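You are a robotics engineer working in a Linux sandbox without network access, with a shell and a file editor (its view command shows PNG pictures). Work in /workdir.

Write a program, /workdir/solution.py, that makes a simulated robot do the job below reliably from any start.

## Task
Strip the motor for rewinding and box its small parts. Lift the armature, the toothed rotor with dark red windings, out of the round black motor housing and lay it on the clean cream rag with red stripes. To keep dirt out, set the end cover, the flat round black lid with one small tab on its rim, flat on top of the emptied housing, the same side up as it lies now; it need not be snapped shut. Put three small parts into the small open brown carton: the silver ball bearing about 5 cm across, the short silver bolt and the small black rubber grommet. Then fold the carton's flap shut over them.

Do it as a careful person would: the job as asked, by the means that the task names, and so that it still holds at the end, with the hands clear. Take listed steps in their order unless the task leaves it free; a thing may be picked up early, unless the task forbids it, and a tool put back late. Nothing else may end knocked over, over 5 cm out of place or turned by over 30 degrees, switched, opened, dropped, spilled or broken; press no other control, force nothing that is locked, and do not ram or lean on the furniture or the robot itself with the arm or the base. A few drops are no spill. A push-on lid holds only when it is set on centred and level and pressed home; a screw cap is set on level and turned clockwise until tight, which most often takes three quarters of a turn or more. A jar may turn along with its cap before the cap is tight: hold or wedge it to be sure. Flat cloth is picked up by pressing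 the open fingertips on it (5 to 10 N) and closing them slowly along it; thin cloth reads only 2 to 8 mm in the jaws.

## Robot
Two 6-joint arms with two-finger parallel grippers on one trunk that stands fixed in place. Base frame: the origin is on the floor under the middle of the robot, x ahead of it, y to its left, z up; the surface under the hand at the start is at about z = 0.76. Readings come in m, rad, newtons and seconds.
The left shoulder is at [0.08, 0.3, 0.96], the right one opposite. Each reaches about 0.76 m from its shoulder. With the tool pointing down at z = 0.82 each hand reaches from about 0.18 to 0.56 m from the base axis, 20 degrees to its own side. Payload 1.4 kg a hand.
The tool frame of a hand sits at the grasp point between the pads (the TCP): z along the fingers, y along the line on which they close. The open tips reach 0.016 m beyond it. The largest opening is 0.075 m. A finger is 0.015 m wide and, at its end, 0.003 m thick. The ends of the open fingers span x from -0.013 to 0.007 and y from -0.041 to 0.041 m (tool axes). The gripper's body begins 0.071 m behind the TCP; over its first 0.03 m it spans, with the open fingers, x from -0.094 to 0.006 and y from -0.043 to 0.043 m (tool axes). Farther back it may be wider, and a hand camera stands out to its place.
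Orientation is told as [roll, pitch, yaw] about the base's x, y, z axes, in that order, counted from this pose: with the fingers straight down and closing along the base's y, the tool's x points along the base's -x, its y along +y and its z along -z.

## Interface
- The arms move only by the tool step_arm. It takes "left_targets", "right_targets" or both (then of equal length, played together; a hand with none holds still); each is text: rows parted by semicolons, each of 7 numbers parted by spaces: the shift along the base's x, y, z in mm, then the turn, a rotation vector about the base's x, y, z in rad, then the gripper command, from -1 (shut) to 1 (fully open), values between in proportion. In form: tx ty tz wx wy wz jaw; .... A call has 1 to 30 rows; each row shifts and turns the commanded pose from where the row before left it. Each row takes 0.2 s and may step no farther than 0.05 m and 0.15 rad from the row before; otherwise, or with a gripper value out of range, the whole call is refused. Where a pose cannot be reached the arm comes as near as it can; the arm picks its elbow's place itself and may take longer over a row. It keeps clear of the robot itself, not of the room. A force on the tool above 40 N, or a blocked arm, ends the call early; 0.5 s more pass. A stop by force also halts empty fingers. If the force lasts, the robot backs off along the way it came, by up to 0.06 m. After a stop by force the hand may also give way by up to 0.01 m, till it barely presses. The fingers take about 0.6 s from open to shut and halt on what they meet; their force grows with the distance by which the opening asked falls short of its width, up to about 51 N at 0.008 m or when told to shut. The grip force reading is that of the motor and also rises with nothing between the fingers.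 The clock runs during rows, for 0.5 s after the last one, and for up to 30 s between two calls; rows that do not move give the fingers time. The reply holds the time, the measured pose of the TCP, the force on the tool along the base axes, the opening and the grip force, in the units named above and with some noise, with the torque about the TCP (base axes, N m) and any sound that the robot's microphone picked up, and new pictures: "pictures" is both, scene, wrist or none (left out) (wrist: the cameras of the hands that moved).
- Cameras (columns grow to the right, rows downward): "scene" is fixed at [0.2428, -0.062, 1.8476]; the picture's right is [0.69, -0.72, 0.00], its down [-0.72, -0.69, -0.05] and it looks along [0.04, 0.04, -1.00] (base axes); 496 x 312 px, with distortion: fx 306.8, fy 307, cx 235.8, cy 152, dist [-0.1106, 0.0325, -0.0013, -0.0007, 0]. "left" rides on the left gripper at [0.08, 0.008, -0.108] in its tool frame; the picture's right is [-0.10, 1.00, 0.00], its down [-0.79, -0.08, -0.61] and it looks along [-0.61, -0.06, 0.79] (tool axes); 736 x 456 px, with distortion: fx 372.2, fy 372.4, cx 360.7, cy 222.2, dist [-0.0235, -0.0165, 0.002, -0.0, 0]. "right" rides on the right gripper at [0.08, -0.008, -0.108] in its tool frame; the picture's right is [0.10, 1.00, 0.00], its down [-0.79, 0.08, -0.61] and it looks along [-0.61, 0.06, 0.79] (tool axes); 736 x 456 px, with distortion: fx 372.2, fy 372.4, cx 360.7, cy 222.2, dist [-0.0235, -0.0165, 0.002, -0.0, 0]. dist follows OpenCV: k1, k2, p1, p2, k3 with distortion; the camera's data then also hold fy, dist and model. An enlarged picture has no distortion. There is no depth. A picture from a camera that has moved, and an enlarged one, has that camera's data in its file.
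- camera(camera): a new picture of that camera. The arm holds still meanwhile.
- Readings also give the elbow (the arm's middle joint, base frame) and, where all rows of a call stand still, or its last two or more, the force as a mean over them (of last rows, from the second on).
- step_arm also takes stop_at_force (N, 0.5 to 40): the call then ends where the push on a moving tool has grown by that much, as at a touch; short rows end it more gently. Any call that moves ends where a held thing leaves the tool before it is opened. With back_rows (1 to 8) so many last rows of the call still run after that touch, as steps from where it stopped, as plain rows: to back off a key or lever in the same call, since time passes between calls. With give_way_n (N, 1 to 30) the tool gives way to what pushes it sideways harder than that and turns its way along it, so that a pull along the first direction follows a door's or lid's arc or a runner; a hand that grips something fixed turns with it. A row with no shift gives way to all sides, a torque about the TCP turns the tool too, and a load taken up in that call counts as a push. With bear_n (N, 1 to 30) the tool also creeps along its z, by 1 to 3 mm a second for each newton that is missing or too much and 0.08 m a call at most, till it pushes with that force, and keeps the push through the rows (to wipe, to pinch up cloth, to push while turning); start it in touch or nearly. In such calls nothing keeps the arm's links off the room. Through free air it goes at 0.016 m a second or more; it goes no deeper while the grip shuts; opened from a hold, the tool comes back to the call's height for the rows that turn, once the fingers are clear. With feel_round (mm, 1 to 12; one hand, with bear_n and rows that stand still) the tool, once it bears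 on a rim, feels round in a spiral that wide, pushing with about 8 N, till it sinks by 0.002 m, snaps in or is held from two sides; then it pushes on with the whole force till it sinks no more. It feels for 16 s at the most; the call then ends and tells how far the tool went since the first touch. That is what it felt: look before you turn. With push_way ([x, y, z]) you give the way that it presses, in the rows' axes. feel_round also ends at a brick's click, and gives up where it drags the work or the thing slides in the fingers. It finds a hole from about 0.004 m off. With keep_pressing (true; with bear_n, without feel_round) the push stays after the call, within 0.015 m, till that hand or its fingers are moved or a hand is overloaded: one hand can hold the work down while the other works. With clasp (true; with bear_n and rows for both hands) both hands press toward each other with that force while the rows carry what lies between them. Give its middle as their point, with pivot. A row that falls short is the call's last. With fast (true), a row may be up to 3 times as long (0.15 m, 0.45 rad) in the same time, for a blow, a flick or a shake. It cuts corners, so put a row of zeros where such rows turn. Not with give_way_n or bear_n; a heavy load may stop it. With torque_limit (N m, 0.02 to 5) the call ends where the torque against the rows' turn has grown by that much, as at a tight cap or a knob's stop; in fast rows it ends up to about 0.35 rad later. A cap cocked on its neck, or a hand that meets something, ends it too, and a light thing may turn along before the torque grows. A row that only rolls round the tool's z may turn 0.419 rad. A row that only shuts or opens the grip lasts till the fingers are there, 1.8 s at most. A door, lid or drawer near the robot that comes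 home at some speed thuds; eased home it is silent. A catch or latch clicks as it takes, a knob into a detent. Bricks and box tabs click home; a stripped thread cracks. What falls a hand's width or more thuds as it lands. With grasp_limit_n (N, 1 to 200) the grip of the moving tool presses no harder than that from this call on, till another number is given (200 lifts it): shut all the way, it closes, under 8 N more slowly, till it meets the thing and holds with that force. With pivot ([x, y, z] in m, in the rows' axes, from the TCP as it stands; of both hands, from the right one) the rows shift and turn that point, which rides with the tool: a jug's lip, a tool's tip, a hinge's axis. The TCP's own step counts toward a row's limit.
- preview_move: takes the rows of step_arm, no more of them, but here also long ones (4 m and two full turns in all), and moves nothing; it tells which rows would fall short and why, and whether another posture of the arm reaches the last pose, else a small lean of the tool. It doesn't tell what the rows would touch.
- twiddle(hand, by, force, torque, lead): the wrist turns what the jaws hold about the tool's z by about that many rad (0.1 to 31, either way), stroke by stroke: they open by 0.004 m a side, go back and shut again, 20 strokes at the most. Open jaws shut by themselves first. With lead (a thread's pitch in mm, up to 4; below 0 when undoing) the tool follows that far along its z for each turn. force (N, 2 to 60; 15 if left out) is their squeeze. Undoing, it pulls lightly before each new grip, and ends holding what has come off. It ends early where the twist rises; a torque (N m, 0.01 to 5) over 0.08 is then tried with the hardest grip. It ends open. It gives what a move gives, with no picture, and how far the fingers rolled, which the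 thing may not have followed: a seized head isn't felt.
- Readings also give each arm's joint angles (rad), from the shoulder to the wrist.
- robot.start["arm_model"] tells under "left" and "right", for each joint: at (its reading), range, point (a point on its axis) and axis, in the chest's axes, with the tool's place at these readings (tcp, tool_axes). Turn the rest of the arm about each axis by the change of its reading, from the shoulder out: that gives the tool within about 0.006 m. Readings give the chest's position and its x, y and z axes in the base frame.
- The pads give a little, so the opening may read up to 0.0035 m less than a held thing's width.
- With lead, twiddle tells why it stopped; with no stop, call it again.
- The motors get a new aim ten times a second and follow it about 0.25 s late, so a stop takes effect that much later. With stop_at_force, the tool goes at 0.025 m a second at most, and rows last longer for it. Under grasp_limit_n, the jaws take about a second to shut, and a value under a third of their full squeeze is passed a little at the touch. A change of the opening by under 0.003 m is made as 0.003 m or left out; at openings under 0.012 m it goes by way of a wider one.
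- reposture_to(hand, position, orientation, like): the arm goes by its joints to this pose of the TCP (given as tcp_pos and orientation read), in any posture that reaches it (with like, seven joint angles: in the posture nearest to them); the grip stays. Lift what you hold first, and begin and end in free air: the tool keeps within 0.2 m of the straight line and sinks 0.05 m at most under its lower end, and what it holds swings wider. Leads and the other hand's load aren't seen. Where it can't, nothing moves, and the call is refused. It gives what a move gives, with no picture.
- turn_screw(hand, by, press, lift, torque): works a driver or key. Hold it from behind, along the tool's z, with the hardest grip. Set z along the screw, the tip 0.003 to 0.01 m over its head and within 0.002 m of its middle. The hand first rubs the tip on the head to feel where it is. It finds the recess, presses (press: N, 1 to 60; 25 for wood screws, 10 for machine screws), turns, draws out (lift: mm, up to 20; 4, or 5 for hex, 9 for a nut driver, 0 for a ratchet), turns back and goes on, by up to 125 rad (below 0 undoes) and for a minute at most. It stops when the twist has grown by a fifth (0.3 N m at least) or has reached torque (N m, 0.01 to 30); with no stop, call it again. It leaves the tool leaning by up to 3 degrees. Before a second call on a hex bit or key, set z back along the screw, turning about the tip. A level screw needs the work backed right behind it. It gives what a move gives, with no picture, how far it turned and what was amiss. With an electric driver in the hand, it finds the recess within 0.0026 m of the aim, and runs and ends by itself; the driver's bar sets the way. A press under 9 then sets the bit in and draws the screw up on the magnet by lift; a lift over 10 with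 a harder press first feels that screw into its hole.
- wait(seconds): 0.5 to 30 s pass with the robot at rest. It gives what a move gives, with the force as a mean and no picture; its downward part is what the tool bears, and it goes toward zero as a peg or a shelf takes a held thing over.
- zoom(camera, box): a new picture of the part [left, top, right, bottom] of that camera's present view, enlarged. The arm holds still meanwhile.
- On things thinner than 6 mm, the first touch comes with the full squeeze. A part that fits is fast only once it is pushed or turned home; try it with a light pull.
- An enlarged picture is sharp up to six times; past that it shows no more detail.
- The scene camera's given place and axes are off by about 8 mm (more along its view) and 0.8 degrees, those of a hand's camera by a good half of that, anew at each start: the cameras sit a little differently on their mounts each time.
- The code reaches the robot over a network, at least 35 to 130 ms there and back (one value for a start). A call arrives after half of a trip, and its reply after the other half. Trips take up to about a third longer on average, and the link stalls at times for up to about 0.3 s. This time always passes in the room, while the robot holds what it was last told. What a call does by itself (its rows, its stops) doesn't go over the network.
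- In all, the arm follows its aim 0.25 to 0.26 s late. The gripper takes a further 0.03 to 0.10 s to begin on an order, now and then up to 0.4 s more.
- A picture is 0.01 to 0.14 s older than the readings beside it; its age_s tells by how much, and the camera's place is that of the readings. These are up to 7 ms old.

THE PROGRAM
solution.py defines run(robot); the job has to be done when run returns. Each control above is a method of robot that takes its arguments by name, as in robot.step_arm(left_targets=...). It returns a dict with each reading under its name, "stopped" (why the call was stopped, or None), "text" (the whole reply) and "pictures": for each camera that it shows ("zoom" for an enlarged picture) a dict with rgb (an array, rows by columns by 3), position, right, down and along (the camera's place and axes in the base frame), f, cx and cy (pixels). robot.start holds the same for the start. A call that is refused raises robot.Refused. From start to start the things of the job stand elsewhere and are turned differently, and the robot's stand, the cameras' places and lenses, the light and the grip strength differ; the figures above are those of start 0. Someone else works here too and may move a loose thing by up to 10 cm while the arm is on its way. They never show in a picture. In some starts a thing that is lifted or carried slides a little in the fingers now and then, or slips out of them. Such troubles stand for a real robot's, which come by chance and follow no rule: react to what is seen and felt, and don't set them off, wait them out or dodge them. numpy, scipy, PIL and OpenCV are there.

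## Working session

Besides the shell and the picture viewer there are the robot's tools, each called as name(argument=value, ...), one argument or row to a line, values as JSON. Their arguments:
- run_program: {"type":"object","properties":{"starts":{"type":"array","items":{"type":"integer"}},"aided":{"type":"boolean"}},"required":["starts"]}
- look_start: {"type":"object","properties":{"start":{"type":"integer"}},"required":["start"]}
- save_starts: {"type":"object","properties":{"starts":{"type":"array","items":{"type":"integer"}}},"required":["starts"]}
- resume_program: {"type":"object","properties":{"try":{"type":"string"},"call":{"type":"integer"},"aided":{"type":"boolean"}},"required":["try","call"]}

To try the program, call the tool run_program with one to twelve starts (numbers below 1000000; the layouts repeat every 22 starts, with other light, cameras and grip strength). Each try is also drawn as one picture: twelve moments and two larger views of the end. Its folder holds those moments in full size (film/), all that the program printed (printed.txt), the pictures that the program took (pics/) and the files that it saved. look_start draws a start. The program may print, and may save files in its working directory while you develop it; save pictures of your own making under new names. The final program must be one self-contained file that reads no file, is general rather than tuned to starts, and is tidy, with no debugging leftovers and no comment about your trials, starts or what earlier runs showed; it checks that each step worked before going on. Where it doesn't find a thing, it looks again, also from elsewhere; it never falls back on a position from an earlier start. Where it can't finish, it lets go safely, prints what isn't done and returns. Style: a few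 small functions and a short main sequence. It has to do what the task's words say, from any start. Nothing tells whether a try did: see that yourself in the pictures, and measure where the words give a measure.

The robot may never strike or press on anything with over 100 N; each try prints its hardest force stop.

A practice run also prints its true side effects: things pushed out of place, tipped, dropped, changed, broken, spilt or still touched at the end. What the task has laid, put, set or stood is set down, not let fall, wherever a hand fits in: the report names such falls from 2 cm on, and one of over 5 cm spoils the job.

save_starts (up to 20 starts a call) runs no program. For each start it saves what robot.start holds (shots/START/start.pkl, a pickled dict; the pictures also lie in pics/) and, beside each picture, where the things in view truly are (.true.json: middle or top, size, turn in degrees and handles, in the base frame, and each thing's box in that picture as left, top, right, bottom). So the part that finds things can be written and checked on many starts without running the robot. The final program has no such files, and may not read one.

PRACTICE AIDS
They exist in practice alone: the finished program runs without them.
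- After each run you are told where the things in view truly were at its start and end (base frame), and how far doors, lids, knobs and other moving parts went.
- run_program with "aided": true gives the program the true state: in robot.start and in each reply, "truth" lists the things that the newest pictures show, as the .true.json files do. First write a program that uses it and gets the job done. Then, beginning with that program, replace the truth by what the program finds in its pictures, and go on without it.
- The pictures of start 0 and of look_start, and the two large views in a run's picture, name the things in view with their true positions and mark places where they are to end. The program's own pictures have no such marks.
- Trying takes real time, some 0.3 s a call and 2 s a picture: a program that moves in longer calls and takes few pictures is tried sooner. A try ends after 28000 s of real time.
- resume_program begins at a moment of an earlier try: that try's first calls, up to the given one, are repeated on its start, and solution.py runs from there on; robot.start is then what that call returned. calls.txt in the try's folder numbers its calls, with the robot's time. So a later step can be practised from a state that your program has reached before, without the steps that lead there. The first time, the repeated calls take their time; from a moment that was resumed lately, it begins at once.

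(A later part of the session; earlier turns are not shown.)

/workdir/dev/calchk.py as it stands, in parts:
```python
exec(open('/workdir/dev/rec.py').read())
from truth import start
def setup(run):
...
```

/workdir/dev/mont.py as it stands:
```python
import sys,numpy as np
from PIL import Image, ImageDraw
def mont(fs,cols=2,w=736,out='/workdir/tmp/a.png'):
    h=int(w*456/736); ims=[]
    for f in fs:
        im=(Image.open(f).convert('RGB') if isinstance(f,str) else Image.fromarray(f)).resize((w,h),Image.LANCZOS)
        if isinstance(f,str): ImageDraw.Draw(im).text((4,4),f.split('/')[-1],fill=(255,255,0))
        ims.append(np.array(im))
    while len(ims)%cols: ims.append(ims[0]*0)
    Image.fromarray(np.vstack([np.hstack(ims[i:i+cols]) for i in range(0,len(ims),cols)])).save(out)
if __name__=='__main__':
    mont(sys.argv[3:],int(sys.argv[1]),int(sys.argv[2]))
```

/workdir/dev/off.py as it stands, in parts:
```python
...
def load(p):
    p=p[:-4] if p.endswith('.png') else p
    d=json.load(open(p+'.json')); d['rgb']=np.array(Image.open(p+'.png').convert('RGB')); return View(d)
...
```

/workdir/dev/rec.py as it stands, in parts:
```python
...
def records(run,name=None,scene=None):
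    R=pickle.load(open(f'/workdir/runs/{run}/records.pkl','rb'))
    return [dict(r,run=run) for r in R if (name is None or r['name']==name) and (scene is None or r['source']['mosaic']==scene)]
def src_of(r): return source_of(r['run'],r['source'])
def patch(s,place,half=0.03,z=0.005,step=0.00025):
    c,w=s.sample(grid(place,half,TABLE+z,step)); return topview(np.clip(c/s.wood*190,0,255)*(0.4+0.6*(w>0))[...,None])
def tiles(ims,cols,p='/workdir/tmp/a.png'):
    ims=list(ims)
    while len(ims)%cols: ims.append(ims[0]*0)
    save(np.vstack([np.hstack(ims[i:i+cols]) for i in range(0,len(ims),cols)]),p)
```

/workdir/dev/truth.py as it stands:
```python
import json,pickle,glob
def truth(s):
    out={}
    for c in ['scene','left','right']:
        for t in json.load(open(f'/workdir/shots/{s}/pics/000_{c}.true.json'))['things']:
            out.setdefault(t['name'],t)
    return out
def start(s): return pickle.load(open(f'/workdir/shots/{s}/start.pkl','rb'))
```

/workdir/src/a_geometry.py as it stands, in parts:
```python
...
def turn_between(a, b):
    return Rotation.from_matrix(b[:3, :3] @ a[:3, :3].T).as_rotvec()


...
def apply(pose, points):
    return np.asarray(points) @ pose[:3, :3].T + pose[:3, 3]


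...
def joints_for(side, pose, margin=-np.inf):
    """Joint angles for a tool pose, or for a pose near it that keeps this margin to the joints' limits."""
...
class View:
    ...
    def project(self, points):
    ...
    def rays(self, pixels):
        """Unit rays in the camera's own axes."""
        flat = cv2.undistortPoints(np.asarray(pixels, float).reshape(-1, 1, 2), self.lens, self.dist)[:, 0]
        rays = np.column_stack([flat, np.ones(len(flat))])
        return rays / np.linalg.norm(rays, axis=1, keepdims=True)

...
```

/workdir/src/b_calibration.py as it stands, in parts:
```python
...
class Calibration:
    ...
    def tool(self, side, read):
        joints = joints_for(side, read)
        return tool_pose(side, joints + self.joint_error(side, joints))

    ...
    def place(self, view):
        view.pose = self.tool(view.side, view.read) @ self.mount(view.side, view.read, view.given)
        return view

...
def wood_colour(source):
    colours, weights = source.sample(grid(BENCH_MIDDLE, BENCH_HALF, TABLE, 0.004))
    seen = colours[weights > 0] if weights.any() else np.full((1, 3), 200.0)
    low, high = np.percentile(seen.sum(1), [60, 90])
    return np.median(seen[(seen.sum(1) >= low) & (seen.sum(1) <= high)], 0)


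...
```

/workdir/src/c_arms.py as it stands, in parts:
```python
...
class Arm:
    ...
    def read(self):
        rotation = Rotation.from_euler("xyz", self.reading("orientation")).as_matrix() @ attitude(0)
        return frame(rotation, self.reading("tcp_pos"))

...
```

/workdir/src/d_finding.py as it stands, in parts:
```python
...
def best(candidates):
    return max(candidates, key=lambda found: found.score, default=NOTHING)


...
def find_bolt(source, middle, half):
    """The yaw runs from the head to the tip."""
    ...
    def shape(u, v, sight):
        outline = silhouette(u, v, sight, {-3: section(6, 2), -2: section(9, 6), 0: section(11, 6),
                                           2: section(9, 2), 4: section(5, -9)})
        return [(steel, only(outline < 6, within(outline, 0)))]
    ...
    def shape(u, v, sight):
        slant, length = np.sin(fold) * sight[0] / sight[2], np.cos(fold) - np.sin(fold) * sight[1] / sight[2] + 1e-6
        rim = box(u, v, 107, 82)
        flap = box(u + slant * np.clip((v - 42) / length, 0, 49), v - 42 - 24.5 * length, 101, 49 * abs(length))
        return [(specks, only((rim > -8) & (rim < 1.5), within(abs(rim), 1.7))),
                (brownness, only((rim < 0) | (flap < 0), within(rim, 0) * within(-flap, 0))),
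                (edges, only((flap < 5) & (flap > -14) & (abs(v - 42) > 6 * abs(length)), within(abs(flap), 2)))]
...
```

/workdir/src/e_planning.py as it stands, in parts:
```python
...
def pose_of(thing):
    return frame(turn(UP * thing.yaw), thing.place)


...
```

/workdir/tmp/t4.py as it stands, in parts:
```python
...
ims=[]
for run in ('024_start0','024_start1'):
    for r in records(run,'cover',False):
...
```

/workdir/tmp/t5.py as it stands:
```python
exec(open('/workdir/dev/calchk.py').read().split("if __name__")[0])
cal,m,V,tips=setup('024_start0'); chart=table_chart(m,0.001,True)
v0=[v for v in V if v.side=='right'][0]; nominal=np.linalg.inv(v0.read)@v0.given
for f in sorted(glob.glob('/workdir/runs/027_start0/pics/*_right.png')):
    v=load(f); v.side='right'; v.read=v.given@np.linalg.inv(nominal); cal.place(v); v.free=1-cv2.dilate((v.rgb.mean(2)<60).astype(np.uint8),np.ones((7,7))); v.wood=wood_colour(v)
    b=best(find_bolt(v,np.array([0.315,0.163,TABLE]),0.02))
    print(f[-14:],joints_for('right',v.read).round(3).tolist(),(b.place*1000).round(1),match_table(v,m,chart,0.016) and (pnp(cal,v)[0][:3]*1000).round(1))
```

resume_program(
  try="024_start0",
  call=268,
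)

```text
start 0: the program ran to its end; ended at 411 s after 26 calls; force stops 0; side effects: none; picture: runs/027_start0/film.png
truly, at the start (base frame, m): motor armature middle [0.43, 0.23, 0.797], turned -90.0 degrees; clean cream rag middle [0.373, 0.438, 0.761], its own corners [[0.266, 0.535, 0.761], [0.275, 0.338, 0.761], [0.473, 0.345, 0.762], [0.465, 0.542, 0.761]], 100% lying open; motor end cover middle [0.471, 0.05, 0.774], turned -90.0 degrees; motor housing middle [0.43, 0.224, 0.783], turned -90.0 degrees; old bearing middle [0.323, 0.235, 0.767], turned 167.0 degrees; small open carton middle [0.336, -0.17, 0.817], turned 10.0 degrees; rubber grommet middle [0.238, 0.114, 0.771], turned -132.0 degrees; short bolt middle [0.324, 0.165, 0.764], turned -77.0 degrees; carton flap middle [0.325, -0.104, 0.881], turned to 11.7 degrees (shut 180.0, open 0.0); air-con compressor middle [0.622, 0.345, 0.833], turned -90.0 degrees; small pry bar middle [0.675, 0.291, 0.767], turned 4.0 degrees; grey screwdriver middle [0.648, 0.061, 0.776], turned -13.0 degrees; extension bar middle [0.648, 0.101, 0.768], turned -22.0 degrees; small spanner middle [0.71, 0.238, 0.765], turned -30.0 degrees; small hex key middle [0.715, 0.215, 0.766], turned -92.0 degrees; medium hex key middle [0.679, 0.151, 0.766], turned -160.0 degrees
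truly, at the end (base frame, m): motor armature middle [0.367, 0.436, 0.793], turned -90.0 degrees; clean cream rag middle [0.373, 0.438, 0.761], its own corners [[0.266, 0.535, 0.761], [0.275, 0.338, 0.761], [0.473, 0.345, 0.762], [0.465, 0.542, 0.761]], 100% lying open; motor end cover middle [0.436, 0.225, 0.82], turned -120.0 degrees; motor housing middle [0.429, 0.225, 0.783], turned -90.0 degrees; old bearing middle [0.317, -0.161, 0.771], turned 70.0 degrees; small open carton middle [0.335, -0.163, 0.817], turned 7.0 degrees; rubber grommet middle [0.238, 0.114, 0.771], turned -132.0 degrees; short bolt middle [0.324, 0.165, 0.764], turned -77.0 degrees; carton flap middle [0.327, -0.097, 0.881], turned to 11.8 degrees (shut 180.0, open 0.0); grey screwdriver middle [0.648, 0.061, 0.776], turned -13.0 degrees; extension bar middle [0.648, 0.101, 0.768], turned -22.0 degrees; air-con compressor middle [0.622, 0.345, 0.833], turned -90.0 degrees; compressor pulley seat middle [0.604, 0.347, 0.863], turned to 0.0 degrees (shut 0.0, open 360.0); medium hex key middle [0.679, 0.151, 0.766], turned -160.0 degrees; small pry bar middle [0.675, 0.291, 0.767], turned 4.0 degrees; small hex key middle [0.715, 0.215, 0.766], turned -92.0 degrees
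truly, parts that move: carton flap turns from 180 (shut) to 0 (open) degrees: 11.7 at the start, 11.7 to 11.8 on the way, 11.8 at the end; compressor pulley seat turns from 0 (shut) to 360 (open) degrees: 0 at the start, 0 to 0 on the way, 0 at the end
[1.089, 1.19, 0.0, 0.588, 1.108, 1.428, -0.503]
[1.087, 1.19, 0.0, 0.579, 1.136, 1.428, -0.504]
[1.087, 1.187, 0.0, 0.562, 1.161, 1.428, -0.504]
[1.086, 1.176, 0.0, 0.539, 1.194, 1.428, -0.506]
[1.084, 1.171, 0.0, 0.506, 1.229, 1.428, -0.506]
[1.082, 1.168, 0.0, 0.476, 1.265, 1.428, -0.508]
[1.08, 1.164, 0.0, 0.424, 1.311, 1.429, -0.51]
[1.082, 1.161, 0.0, 0.464, 1.276, 1.428, -0.508]
[1.084, 1.161, 0.0, 0.51, 1.23, 1.428, -0.506]
[1.086, 1.161, 0.0, 0.538, 1.197, 1.428, -0.504]
[1.087, 1.161, 0.0, 0.564, 1.164, 1.428, -0.504]
[1.089, 1.164, 0.0, 0.588, 1.131, 1.428, -0.503]
[1.089, 1.183, 0.0, 0.585, 1.121, 1.428, -0.503]
[1.091, 1.192, 0.0, 0.599, 1.089, 1.428, -0.501]
[1.087, 1.154, 0.0, 0.738, 1.023, 1.426, -0.501]
[1.079, 1.091, 0.0, 0.853, 0.963, 1.424, -0.508]
[1.07, 1.037, 0.0, 0.958, 0.916, 1.422, -0.518]
[1.061, 0.99, 0.0, 1.045, 0.878, 1.422, -0.527]
[1.025, 0.986, 0.0, 1.04, 0.881, 1.316, -0.534]
[0.991, 0.986, 0.0, 1.023, 0.894, 1.215, -0.546]
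[1.019, 0.988, 0.0, 1.044, 0.881, 1.311, -0.543]
[1.054, 0.984, 0.0, 1.054, 0.871, 1.412, -0.534]
[1.087, 0.986, 0.0, 1.054, 0.869, 1.515, -0.529]
[1.122, 0.988, 0.0, 1.052, 0.869, 1.623, -0.524]
[1.094, 0.983, 0.0, 1.063, 0.864, 1.529, -0.524]
[1.058, 0.979, 0.0, 1.063, 0.866, 1.419, -0.532]
```

```bash
cd /workdir && sed -i 's/026_start0/027_start0/' tmp/t5.py && python3 tmp/t5.py
```

```text
/305_right.png [1.09, 1.189, 0.589, 1.109, 0.143, -0.502] [321.1 166.5 760. ] [-12.   -2.8  -6.7]
/306_right.png [1.088, 1.189, 0.58, 1.136, 0.144, -0.503] [322.3 166.5 760. ] [-10.   -2.4  -5.9]
/307_right.png [1.087, 1.185, 0.563, 1.161, 0.144, -0.504] [323.  166.7 760. ] [-11.   -1.8  -6. ]
/308_right.png [1.086, 1.174, 0.542, 1.193, 0.143, -0.504] [323.9 166.3 760. ] [-10.4  -0.5  -6.7]
/309_right.png [1.084, 1.17, 0.507, 1.228, 0.143, -0.506] [325.2 165.6 760. ] [-11.9  -0.8  -5.4]
/310_right.png [1.082, 1.167, 0.474, 1.267, 0.143, -0.507] [326.3 165.9 760. ] [-16.5  -6.    3.9]
/311_right.png [1.08, 1.166, 0.419, 1.315, 0.143, -0.509] [327.5 165.3 760. ] False
/312_right.png [1.081, 1.161, 0.461, 1.278, 0.143, -0.508] [326.8 165.3 760. ] [-14.4  -0.1  -3.7]
/313_right.png [1.084, 1.158, 0.51, 1.231, 0.143, -0.505] [325.1 165.4 760. ] [-10.9  -1.7  -6.7]
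/314_right.png [1.086, 1.158, 0.541, 1.195, 0.143, -0.504] [323.6 165.2 760. ] [-10.3  -1.2  -5.2]
/315_right.png [1.087, 1.159, 0.565, 1.165, 0.144, -0.503] [322.6 165.  760. ] [-9.2 -1.4 -4.9]
/316_right.png [1.089, 1.162, 0.589, 1.132, 0.144, -0.502] [321.5 165.2 760. ] [-8.8 -1.4 -5.4]
/317_right.png [1.09, 1.181, 0.585, 1.121, 0.143, -0.502] [321.6 165.6 760. ] [-9.  -1.  -4.7]
/318_right.png [1.091, 1.19, 0.6, 1.088, 0.144, -0.5] [320.4 166.1 760. ] [-9.1 -2.  -4.8]
/319_right.png [1.088, 1.151, 0.739, 1.024, 0.146, -0.5] [317.2 166.7 760. ] [-6.6 -1.  -6. ]
/320_right.png [1.078, 1.089, 0.855, 0.963, 0.147, -0.508] [312.5 166.4 760. ] [-0.9 -0.2 -4.9]
/321_right.png [1.069, 1.035, 0.96, 0.916, 0.148, -0.518] [309.6 167.7 760. ] [ 1.5 -1.1 -4.8]
/322_right.png [1.061, 0.987, 1.047, 0.878, 0.148, -0.527] [309.2 167.6 760. ] [ 2.3 -0.1 -4.7]
/323_right.png [1.025, 0.984, 1.041, 0.882, 0.255, -0.534] [308.  168.5 760. ] [ 3.2  0.5 -4.9]
/325_right.png [0.991, 0.984, 1.024, 0.894, 0.357, -0.545] [308.1 167.4 760. ] [ 2.7 -0.9 -4.2]
/326_right.png [1.019, 0.986, 1.045, 0.882, 0.262, -0.541] [306.1 169.  760. ] [ 3.9 -2.2 -4.8]
/327_right.png [1.054, 0.984, 1.053, 0.871, 0.159, -0.533] [307.5 168.4 760. ] [ 4.1 -1.5 -4.3]
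/328_right.png [1.087, 0.983, 1.054, 0.87, 0.056, -0.528] [307.4 167.9 760. ] [ 3.9 -1.4 -4. ]
/329_right.png [1.122, 0.986, 1.052, 0.87, -0.051, -0.523] [308.2 167.  760. ] [ 3.3 -0.3 -4.7]
/330_right.png [1.095, 0.98, 1.065, 0.864, 0.042, -0.523] [309.7 166.2 760. ] [ 1.8  0.7 -4.7]
/331_right.png [1.058, 0.978, 1.064, 0.866, 0.151, -0.53] [309.  167.3 760. ] [ 2.3 -0.1 -4.7]
```

```bash
cd /workdir && cat > tmp/t6.py <<'EOF'
exec(open('/workdir/dev/calchk.py').read().split("if __name__")[0])
cal,m,V,tips=setup('024_start0')
v0=[v for v in V if v.side=='right'][0]; nominal=np.linalg.inv(v0.read)@v0.given
for f in sorted(glob.glob('/workdir/runs/027_start0/pics/*_right.png'))[:19]:
    v=load(f); v.side='right'; v.read=v.given@np.linalg.inv(nominal); cal.place(v); v.wood=wood_colour(v)
    b=best(find_bolt(v,np.array([0.315,0.163,TABLE]),0.02))
    px=v.project(b.place+UP*0.005); r=v.rays([px])[0]@v.given[:3,:3].T; raw=v.given[:3,3]+r*(TABLE+0.005-v.given[2,3])/r[2]
    T=cal.tool('right',v.read)
    print(f[-14:],joints_for('right',v.read).round(3).tolist(),(b.place*1000).round(1)[:2],'raw',(raw*1000).round(1)[:2],'corr',((T-v.read)[:3,3]*1000).round(1),np.degrees(turn_between(v.read,T)).round(2),px.round(0))
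EOF
python3 tmp/t6.py; python3 dev/mont.py 2 640 runs/027_start0/pics/305_right.png runs/027_start0/pics/311_right.png runs/027_start0/pics/322_right.png runs/027_start0/film/03*.png
```

```text
/305_right.png [1.09, 1.189, 0.589, 1.109, 0.143, -0.502] [321.3 166.7] raw [323.8 204.5] corr [  2.1 -22.4  -3.5] [-5.14 -0.49  3.5 ] [326. 148.]
/306_right.png [1.088, 1.189, 0.58, 1.136, 0.144, -0.503] [322.5 166.6] raw [325.5 204.3] corr [  2.1 -22.3  -3.1] [-5.09 -0.43  3.54] [319. 152.]
/307_right.png [1.087, 1.185, 0.563, 1.161, 0.144, -0.504] [323.2 166.7] raw [326.3 204.6] corr [  2.1 -22.2  -3. ] [-5.07 -0.42  3.56] [317. 147.]
/308_right.png [1.086, 1.174, 0.542, 1.193, 0.143, -0.504] [324.  166.5] raw [327.1 205. ] corr [  2.1 -22.1  -3. ] [-5.07 -0.41  3.56] [317. 137.]
/309_right.png [1.084, 1.17, 0.507, 1.228, 0.143, -0.506] [325.2 165.8] raw [328.2 204.9] corr [  2.1 -22.1  -3. ] [-5.08 -0.41  3.55] [319. 125.]
/310_right.png [1.082, 1.167, 0.474, 1.267, 0.143, -0.507] [326.4 165.9] raw [329.5 205.5] corr [  2.1 -22.   -2.9] [-5.07 -0.4   3.55] [317. 119.]
/311_right.png [1.08, 1.166, 0.419, 1.315, 0.143, -0.509] [327.5 165.3] raw [330.4 206. ] corr [  2.  -21.9  -3.1] [-5.09 -0.42  3.53] [320. 105.]
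/312_right.png [1.081, 1.161, 0.461, 1.278, 0.143, -0.508] [326.8 165.3] raw [329.7 205.4] corr [  2.  -22.   -3.1] [-5.09 -0.42  3.53] [320. 110.]
/313_right.png [1.084, 1.158, 0.51, 1.231, 0.143, -0.505] [325.1 165.5] raw [327.9 204.9] corr [  2.1 -22.1  -3.1] [-5.09 -0.43  3.53] [320. 118.]
/314_right.png [1.086, 1.158, 0.541, 1.195, 0.143, -0.504] [323.8 165.3] raw [326.4 204.3] corr [  2.1 -22.2  -3.3] [-5.11 -0.46  3.51] [322. 122.]
/315_right.png [1.087, 1.159, 0.565, 1.165, 0.144, -0.503] [322.8 165.3] raw [325.3 204.1] corr [  2.1 -22.2  -3.4] [-5.13 -0.48  3.5 ] [324. 125.]
/316_right.png [1.089, 1.162, 0.589, 1.132, 0.144, -0.502] [321.7 165.4] raw [324.  203.9] corr [  2.1 -22.3  -3.5] [-5.14 -0.5   3.48] [327. 130.]
/317_right.png [1.09, 1.181, 0.585, 1.121, 0.143, -0.502] [321.8 165.8] raw [324.3 203.7] corr [  2.1 -22.3  -3.5] [-5.13 -0.49  3.5 ] [325. 141.]
/318_right.png [1.091, 1.19, 0.6, 1.088, 0.144, -0.5] [320.6 166.4] raw [322.9 204.1] corr [  2.1 -22.4  -3.7] [-5.16 -0.53  3.47] [328. 146.]
/319_right.png [1.088, 1.151, 0.739, 1.024, 0.146, -0.5] [317.4 167.3] raw [321.3 205.2] corr [  2.  -22.4  -2.9] [-5.04 -0.41  3.57] [316. 193.]
/320_right.png [1.078, 1.089, 0.855, 0.963, 0.147, -0.508] [312.9 166.9] raw [317.2 207.2] corr [  1.7 -22.4  -2.9] [-5.05 -0.39  3.55] [327. 205.]
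/321_right.png [1.069, 1.035, 0.96, 0.916, 0.148, -0.518] [309.5 167.6] raw [314.6 210.3] corr [  1.4 -22.4  -2.7] [-5.02 -0.35  3.56] [329. 222.]
/322_right.png [1.061, 0.987, 1.047, 0.878, 0.148, -0.527] [309.3 167.5] raw [315.4 212.1] corr [  1.2 -22.3  -2.5] [-5.01 -0.31  3.56] [326. 232.]
/323_right.png [1.025, 0.984, 1.041, 0.882, 0.255, -0.534] [308.1 168.5] raw [314.1 214.1] corr [  0.5 -22.   -3.5] [-4.61 -0.36  3.46] [326. 220.]
```

View /workdir/tmp/a.png

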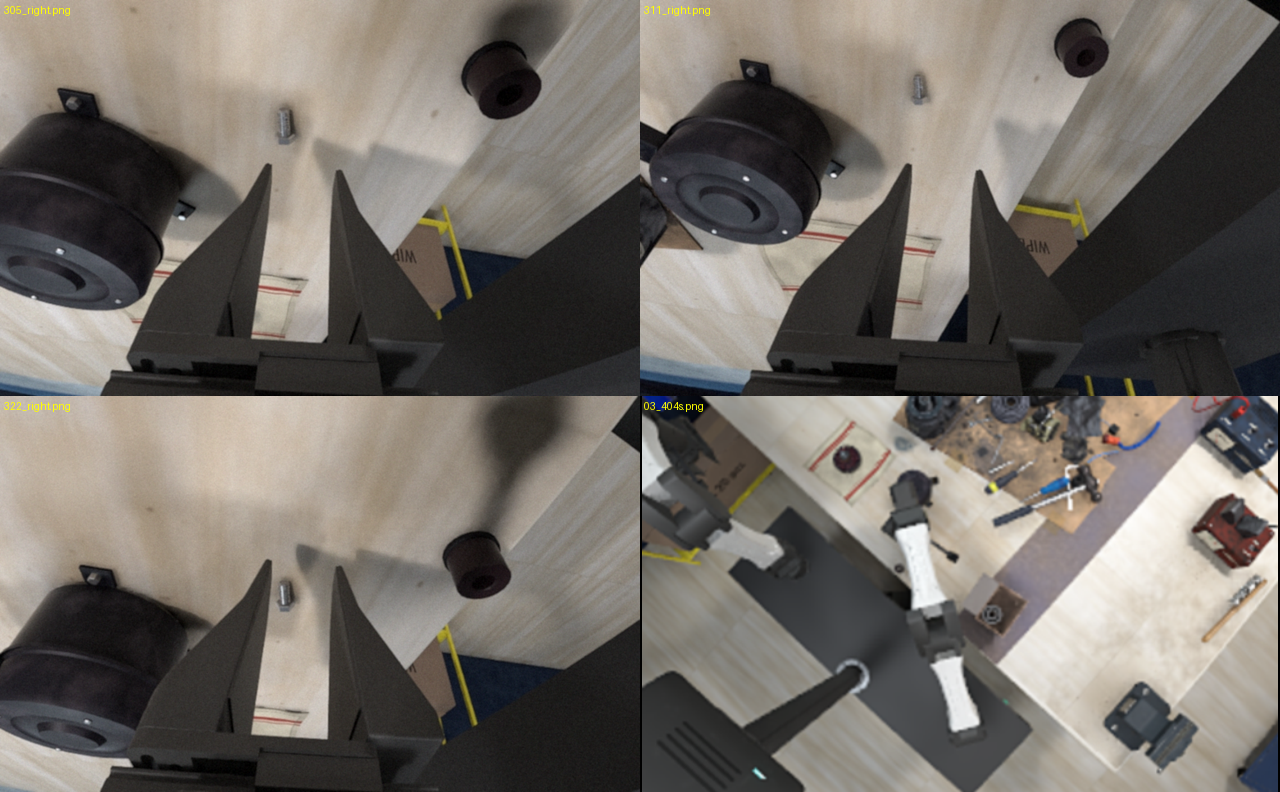

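```bash
cd /workdir && cat > tmp/t7.py <<'EOF'
exec(open('/workdir/dev/rec.py').read())
ims=[]
def draw(s,f,mid):
    im=np.ascontiguousarray(patch(s,mid,0.11,0.115,0.0006)).astype(np.uint8); n=im.shape[0]//2
    for g,col in f:
        P=apply(pose_of(g),np.array([[-53.5,-41,0],[53.5,-41,0],[53.5,41,0],[-53.5,41,0]])/1000)-mid
        cv2.polylines(im,[np.round(n-P[:,1::-1]/0.0006).astype(np.int32)],True,col,1)
    return im
for run in ('024_start0','024_start1'):
    S=records(run,'carton',True)
    for r in records(run,'carton',False):
        s=src_of(r); p=[x for x in S if x['n']<r['n']][-1]; a=Found(*p['found'][0]); b=Found(*r['found'][0]); print(a,b)
        ims.append(draw(src_of(p),[(a,(0,255,0))],r['middle'])); ims.append(draw(s,[(a,(0,255,0)),(b,(255,0,0))],r['middle']))
tiles(ims,4)
EOF
python3 tmp/t7.py
```

```text
Found(score=0.7218360242452575, place=array([ 0.32, -0.18,  0.76]), yaw=np.float64(0.148352986419518)) Found(score=0.6354497753764713, place=array([ 0.32, -0.17,  0.76]), yaw=np.float64(0.148352986419518))
Found(score=0.7944177449098156, place=array([ 0.32, -0.11,  0.76]), yaw=np.float64(1.7627825445142729)) Found(score=0.46885419759278985, place=array([ 0.32, -0.11,  0.76]), yaw=np.float64(1.736602605734358))
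Found(score=0.7391191156047333, place=array([ 0.32, -0.11,  0.76]), yaw=np.float64(1.7627825445142729)) Found(score=0.491068423355101, place=array([ 0.32, -0.11,  0.76]), yaw=np.float64(1.736602605734358))
Found(score=0.7315608904684279, place=array([ 0.32, -0.11,  0.76]), yaw=np.float64(1.7627825445142729)) Found(score=0.49667146095125553, place=array([ 0.32, -0.11,  0.76]), yaw=np.float64(1.736602605734358))
```

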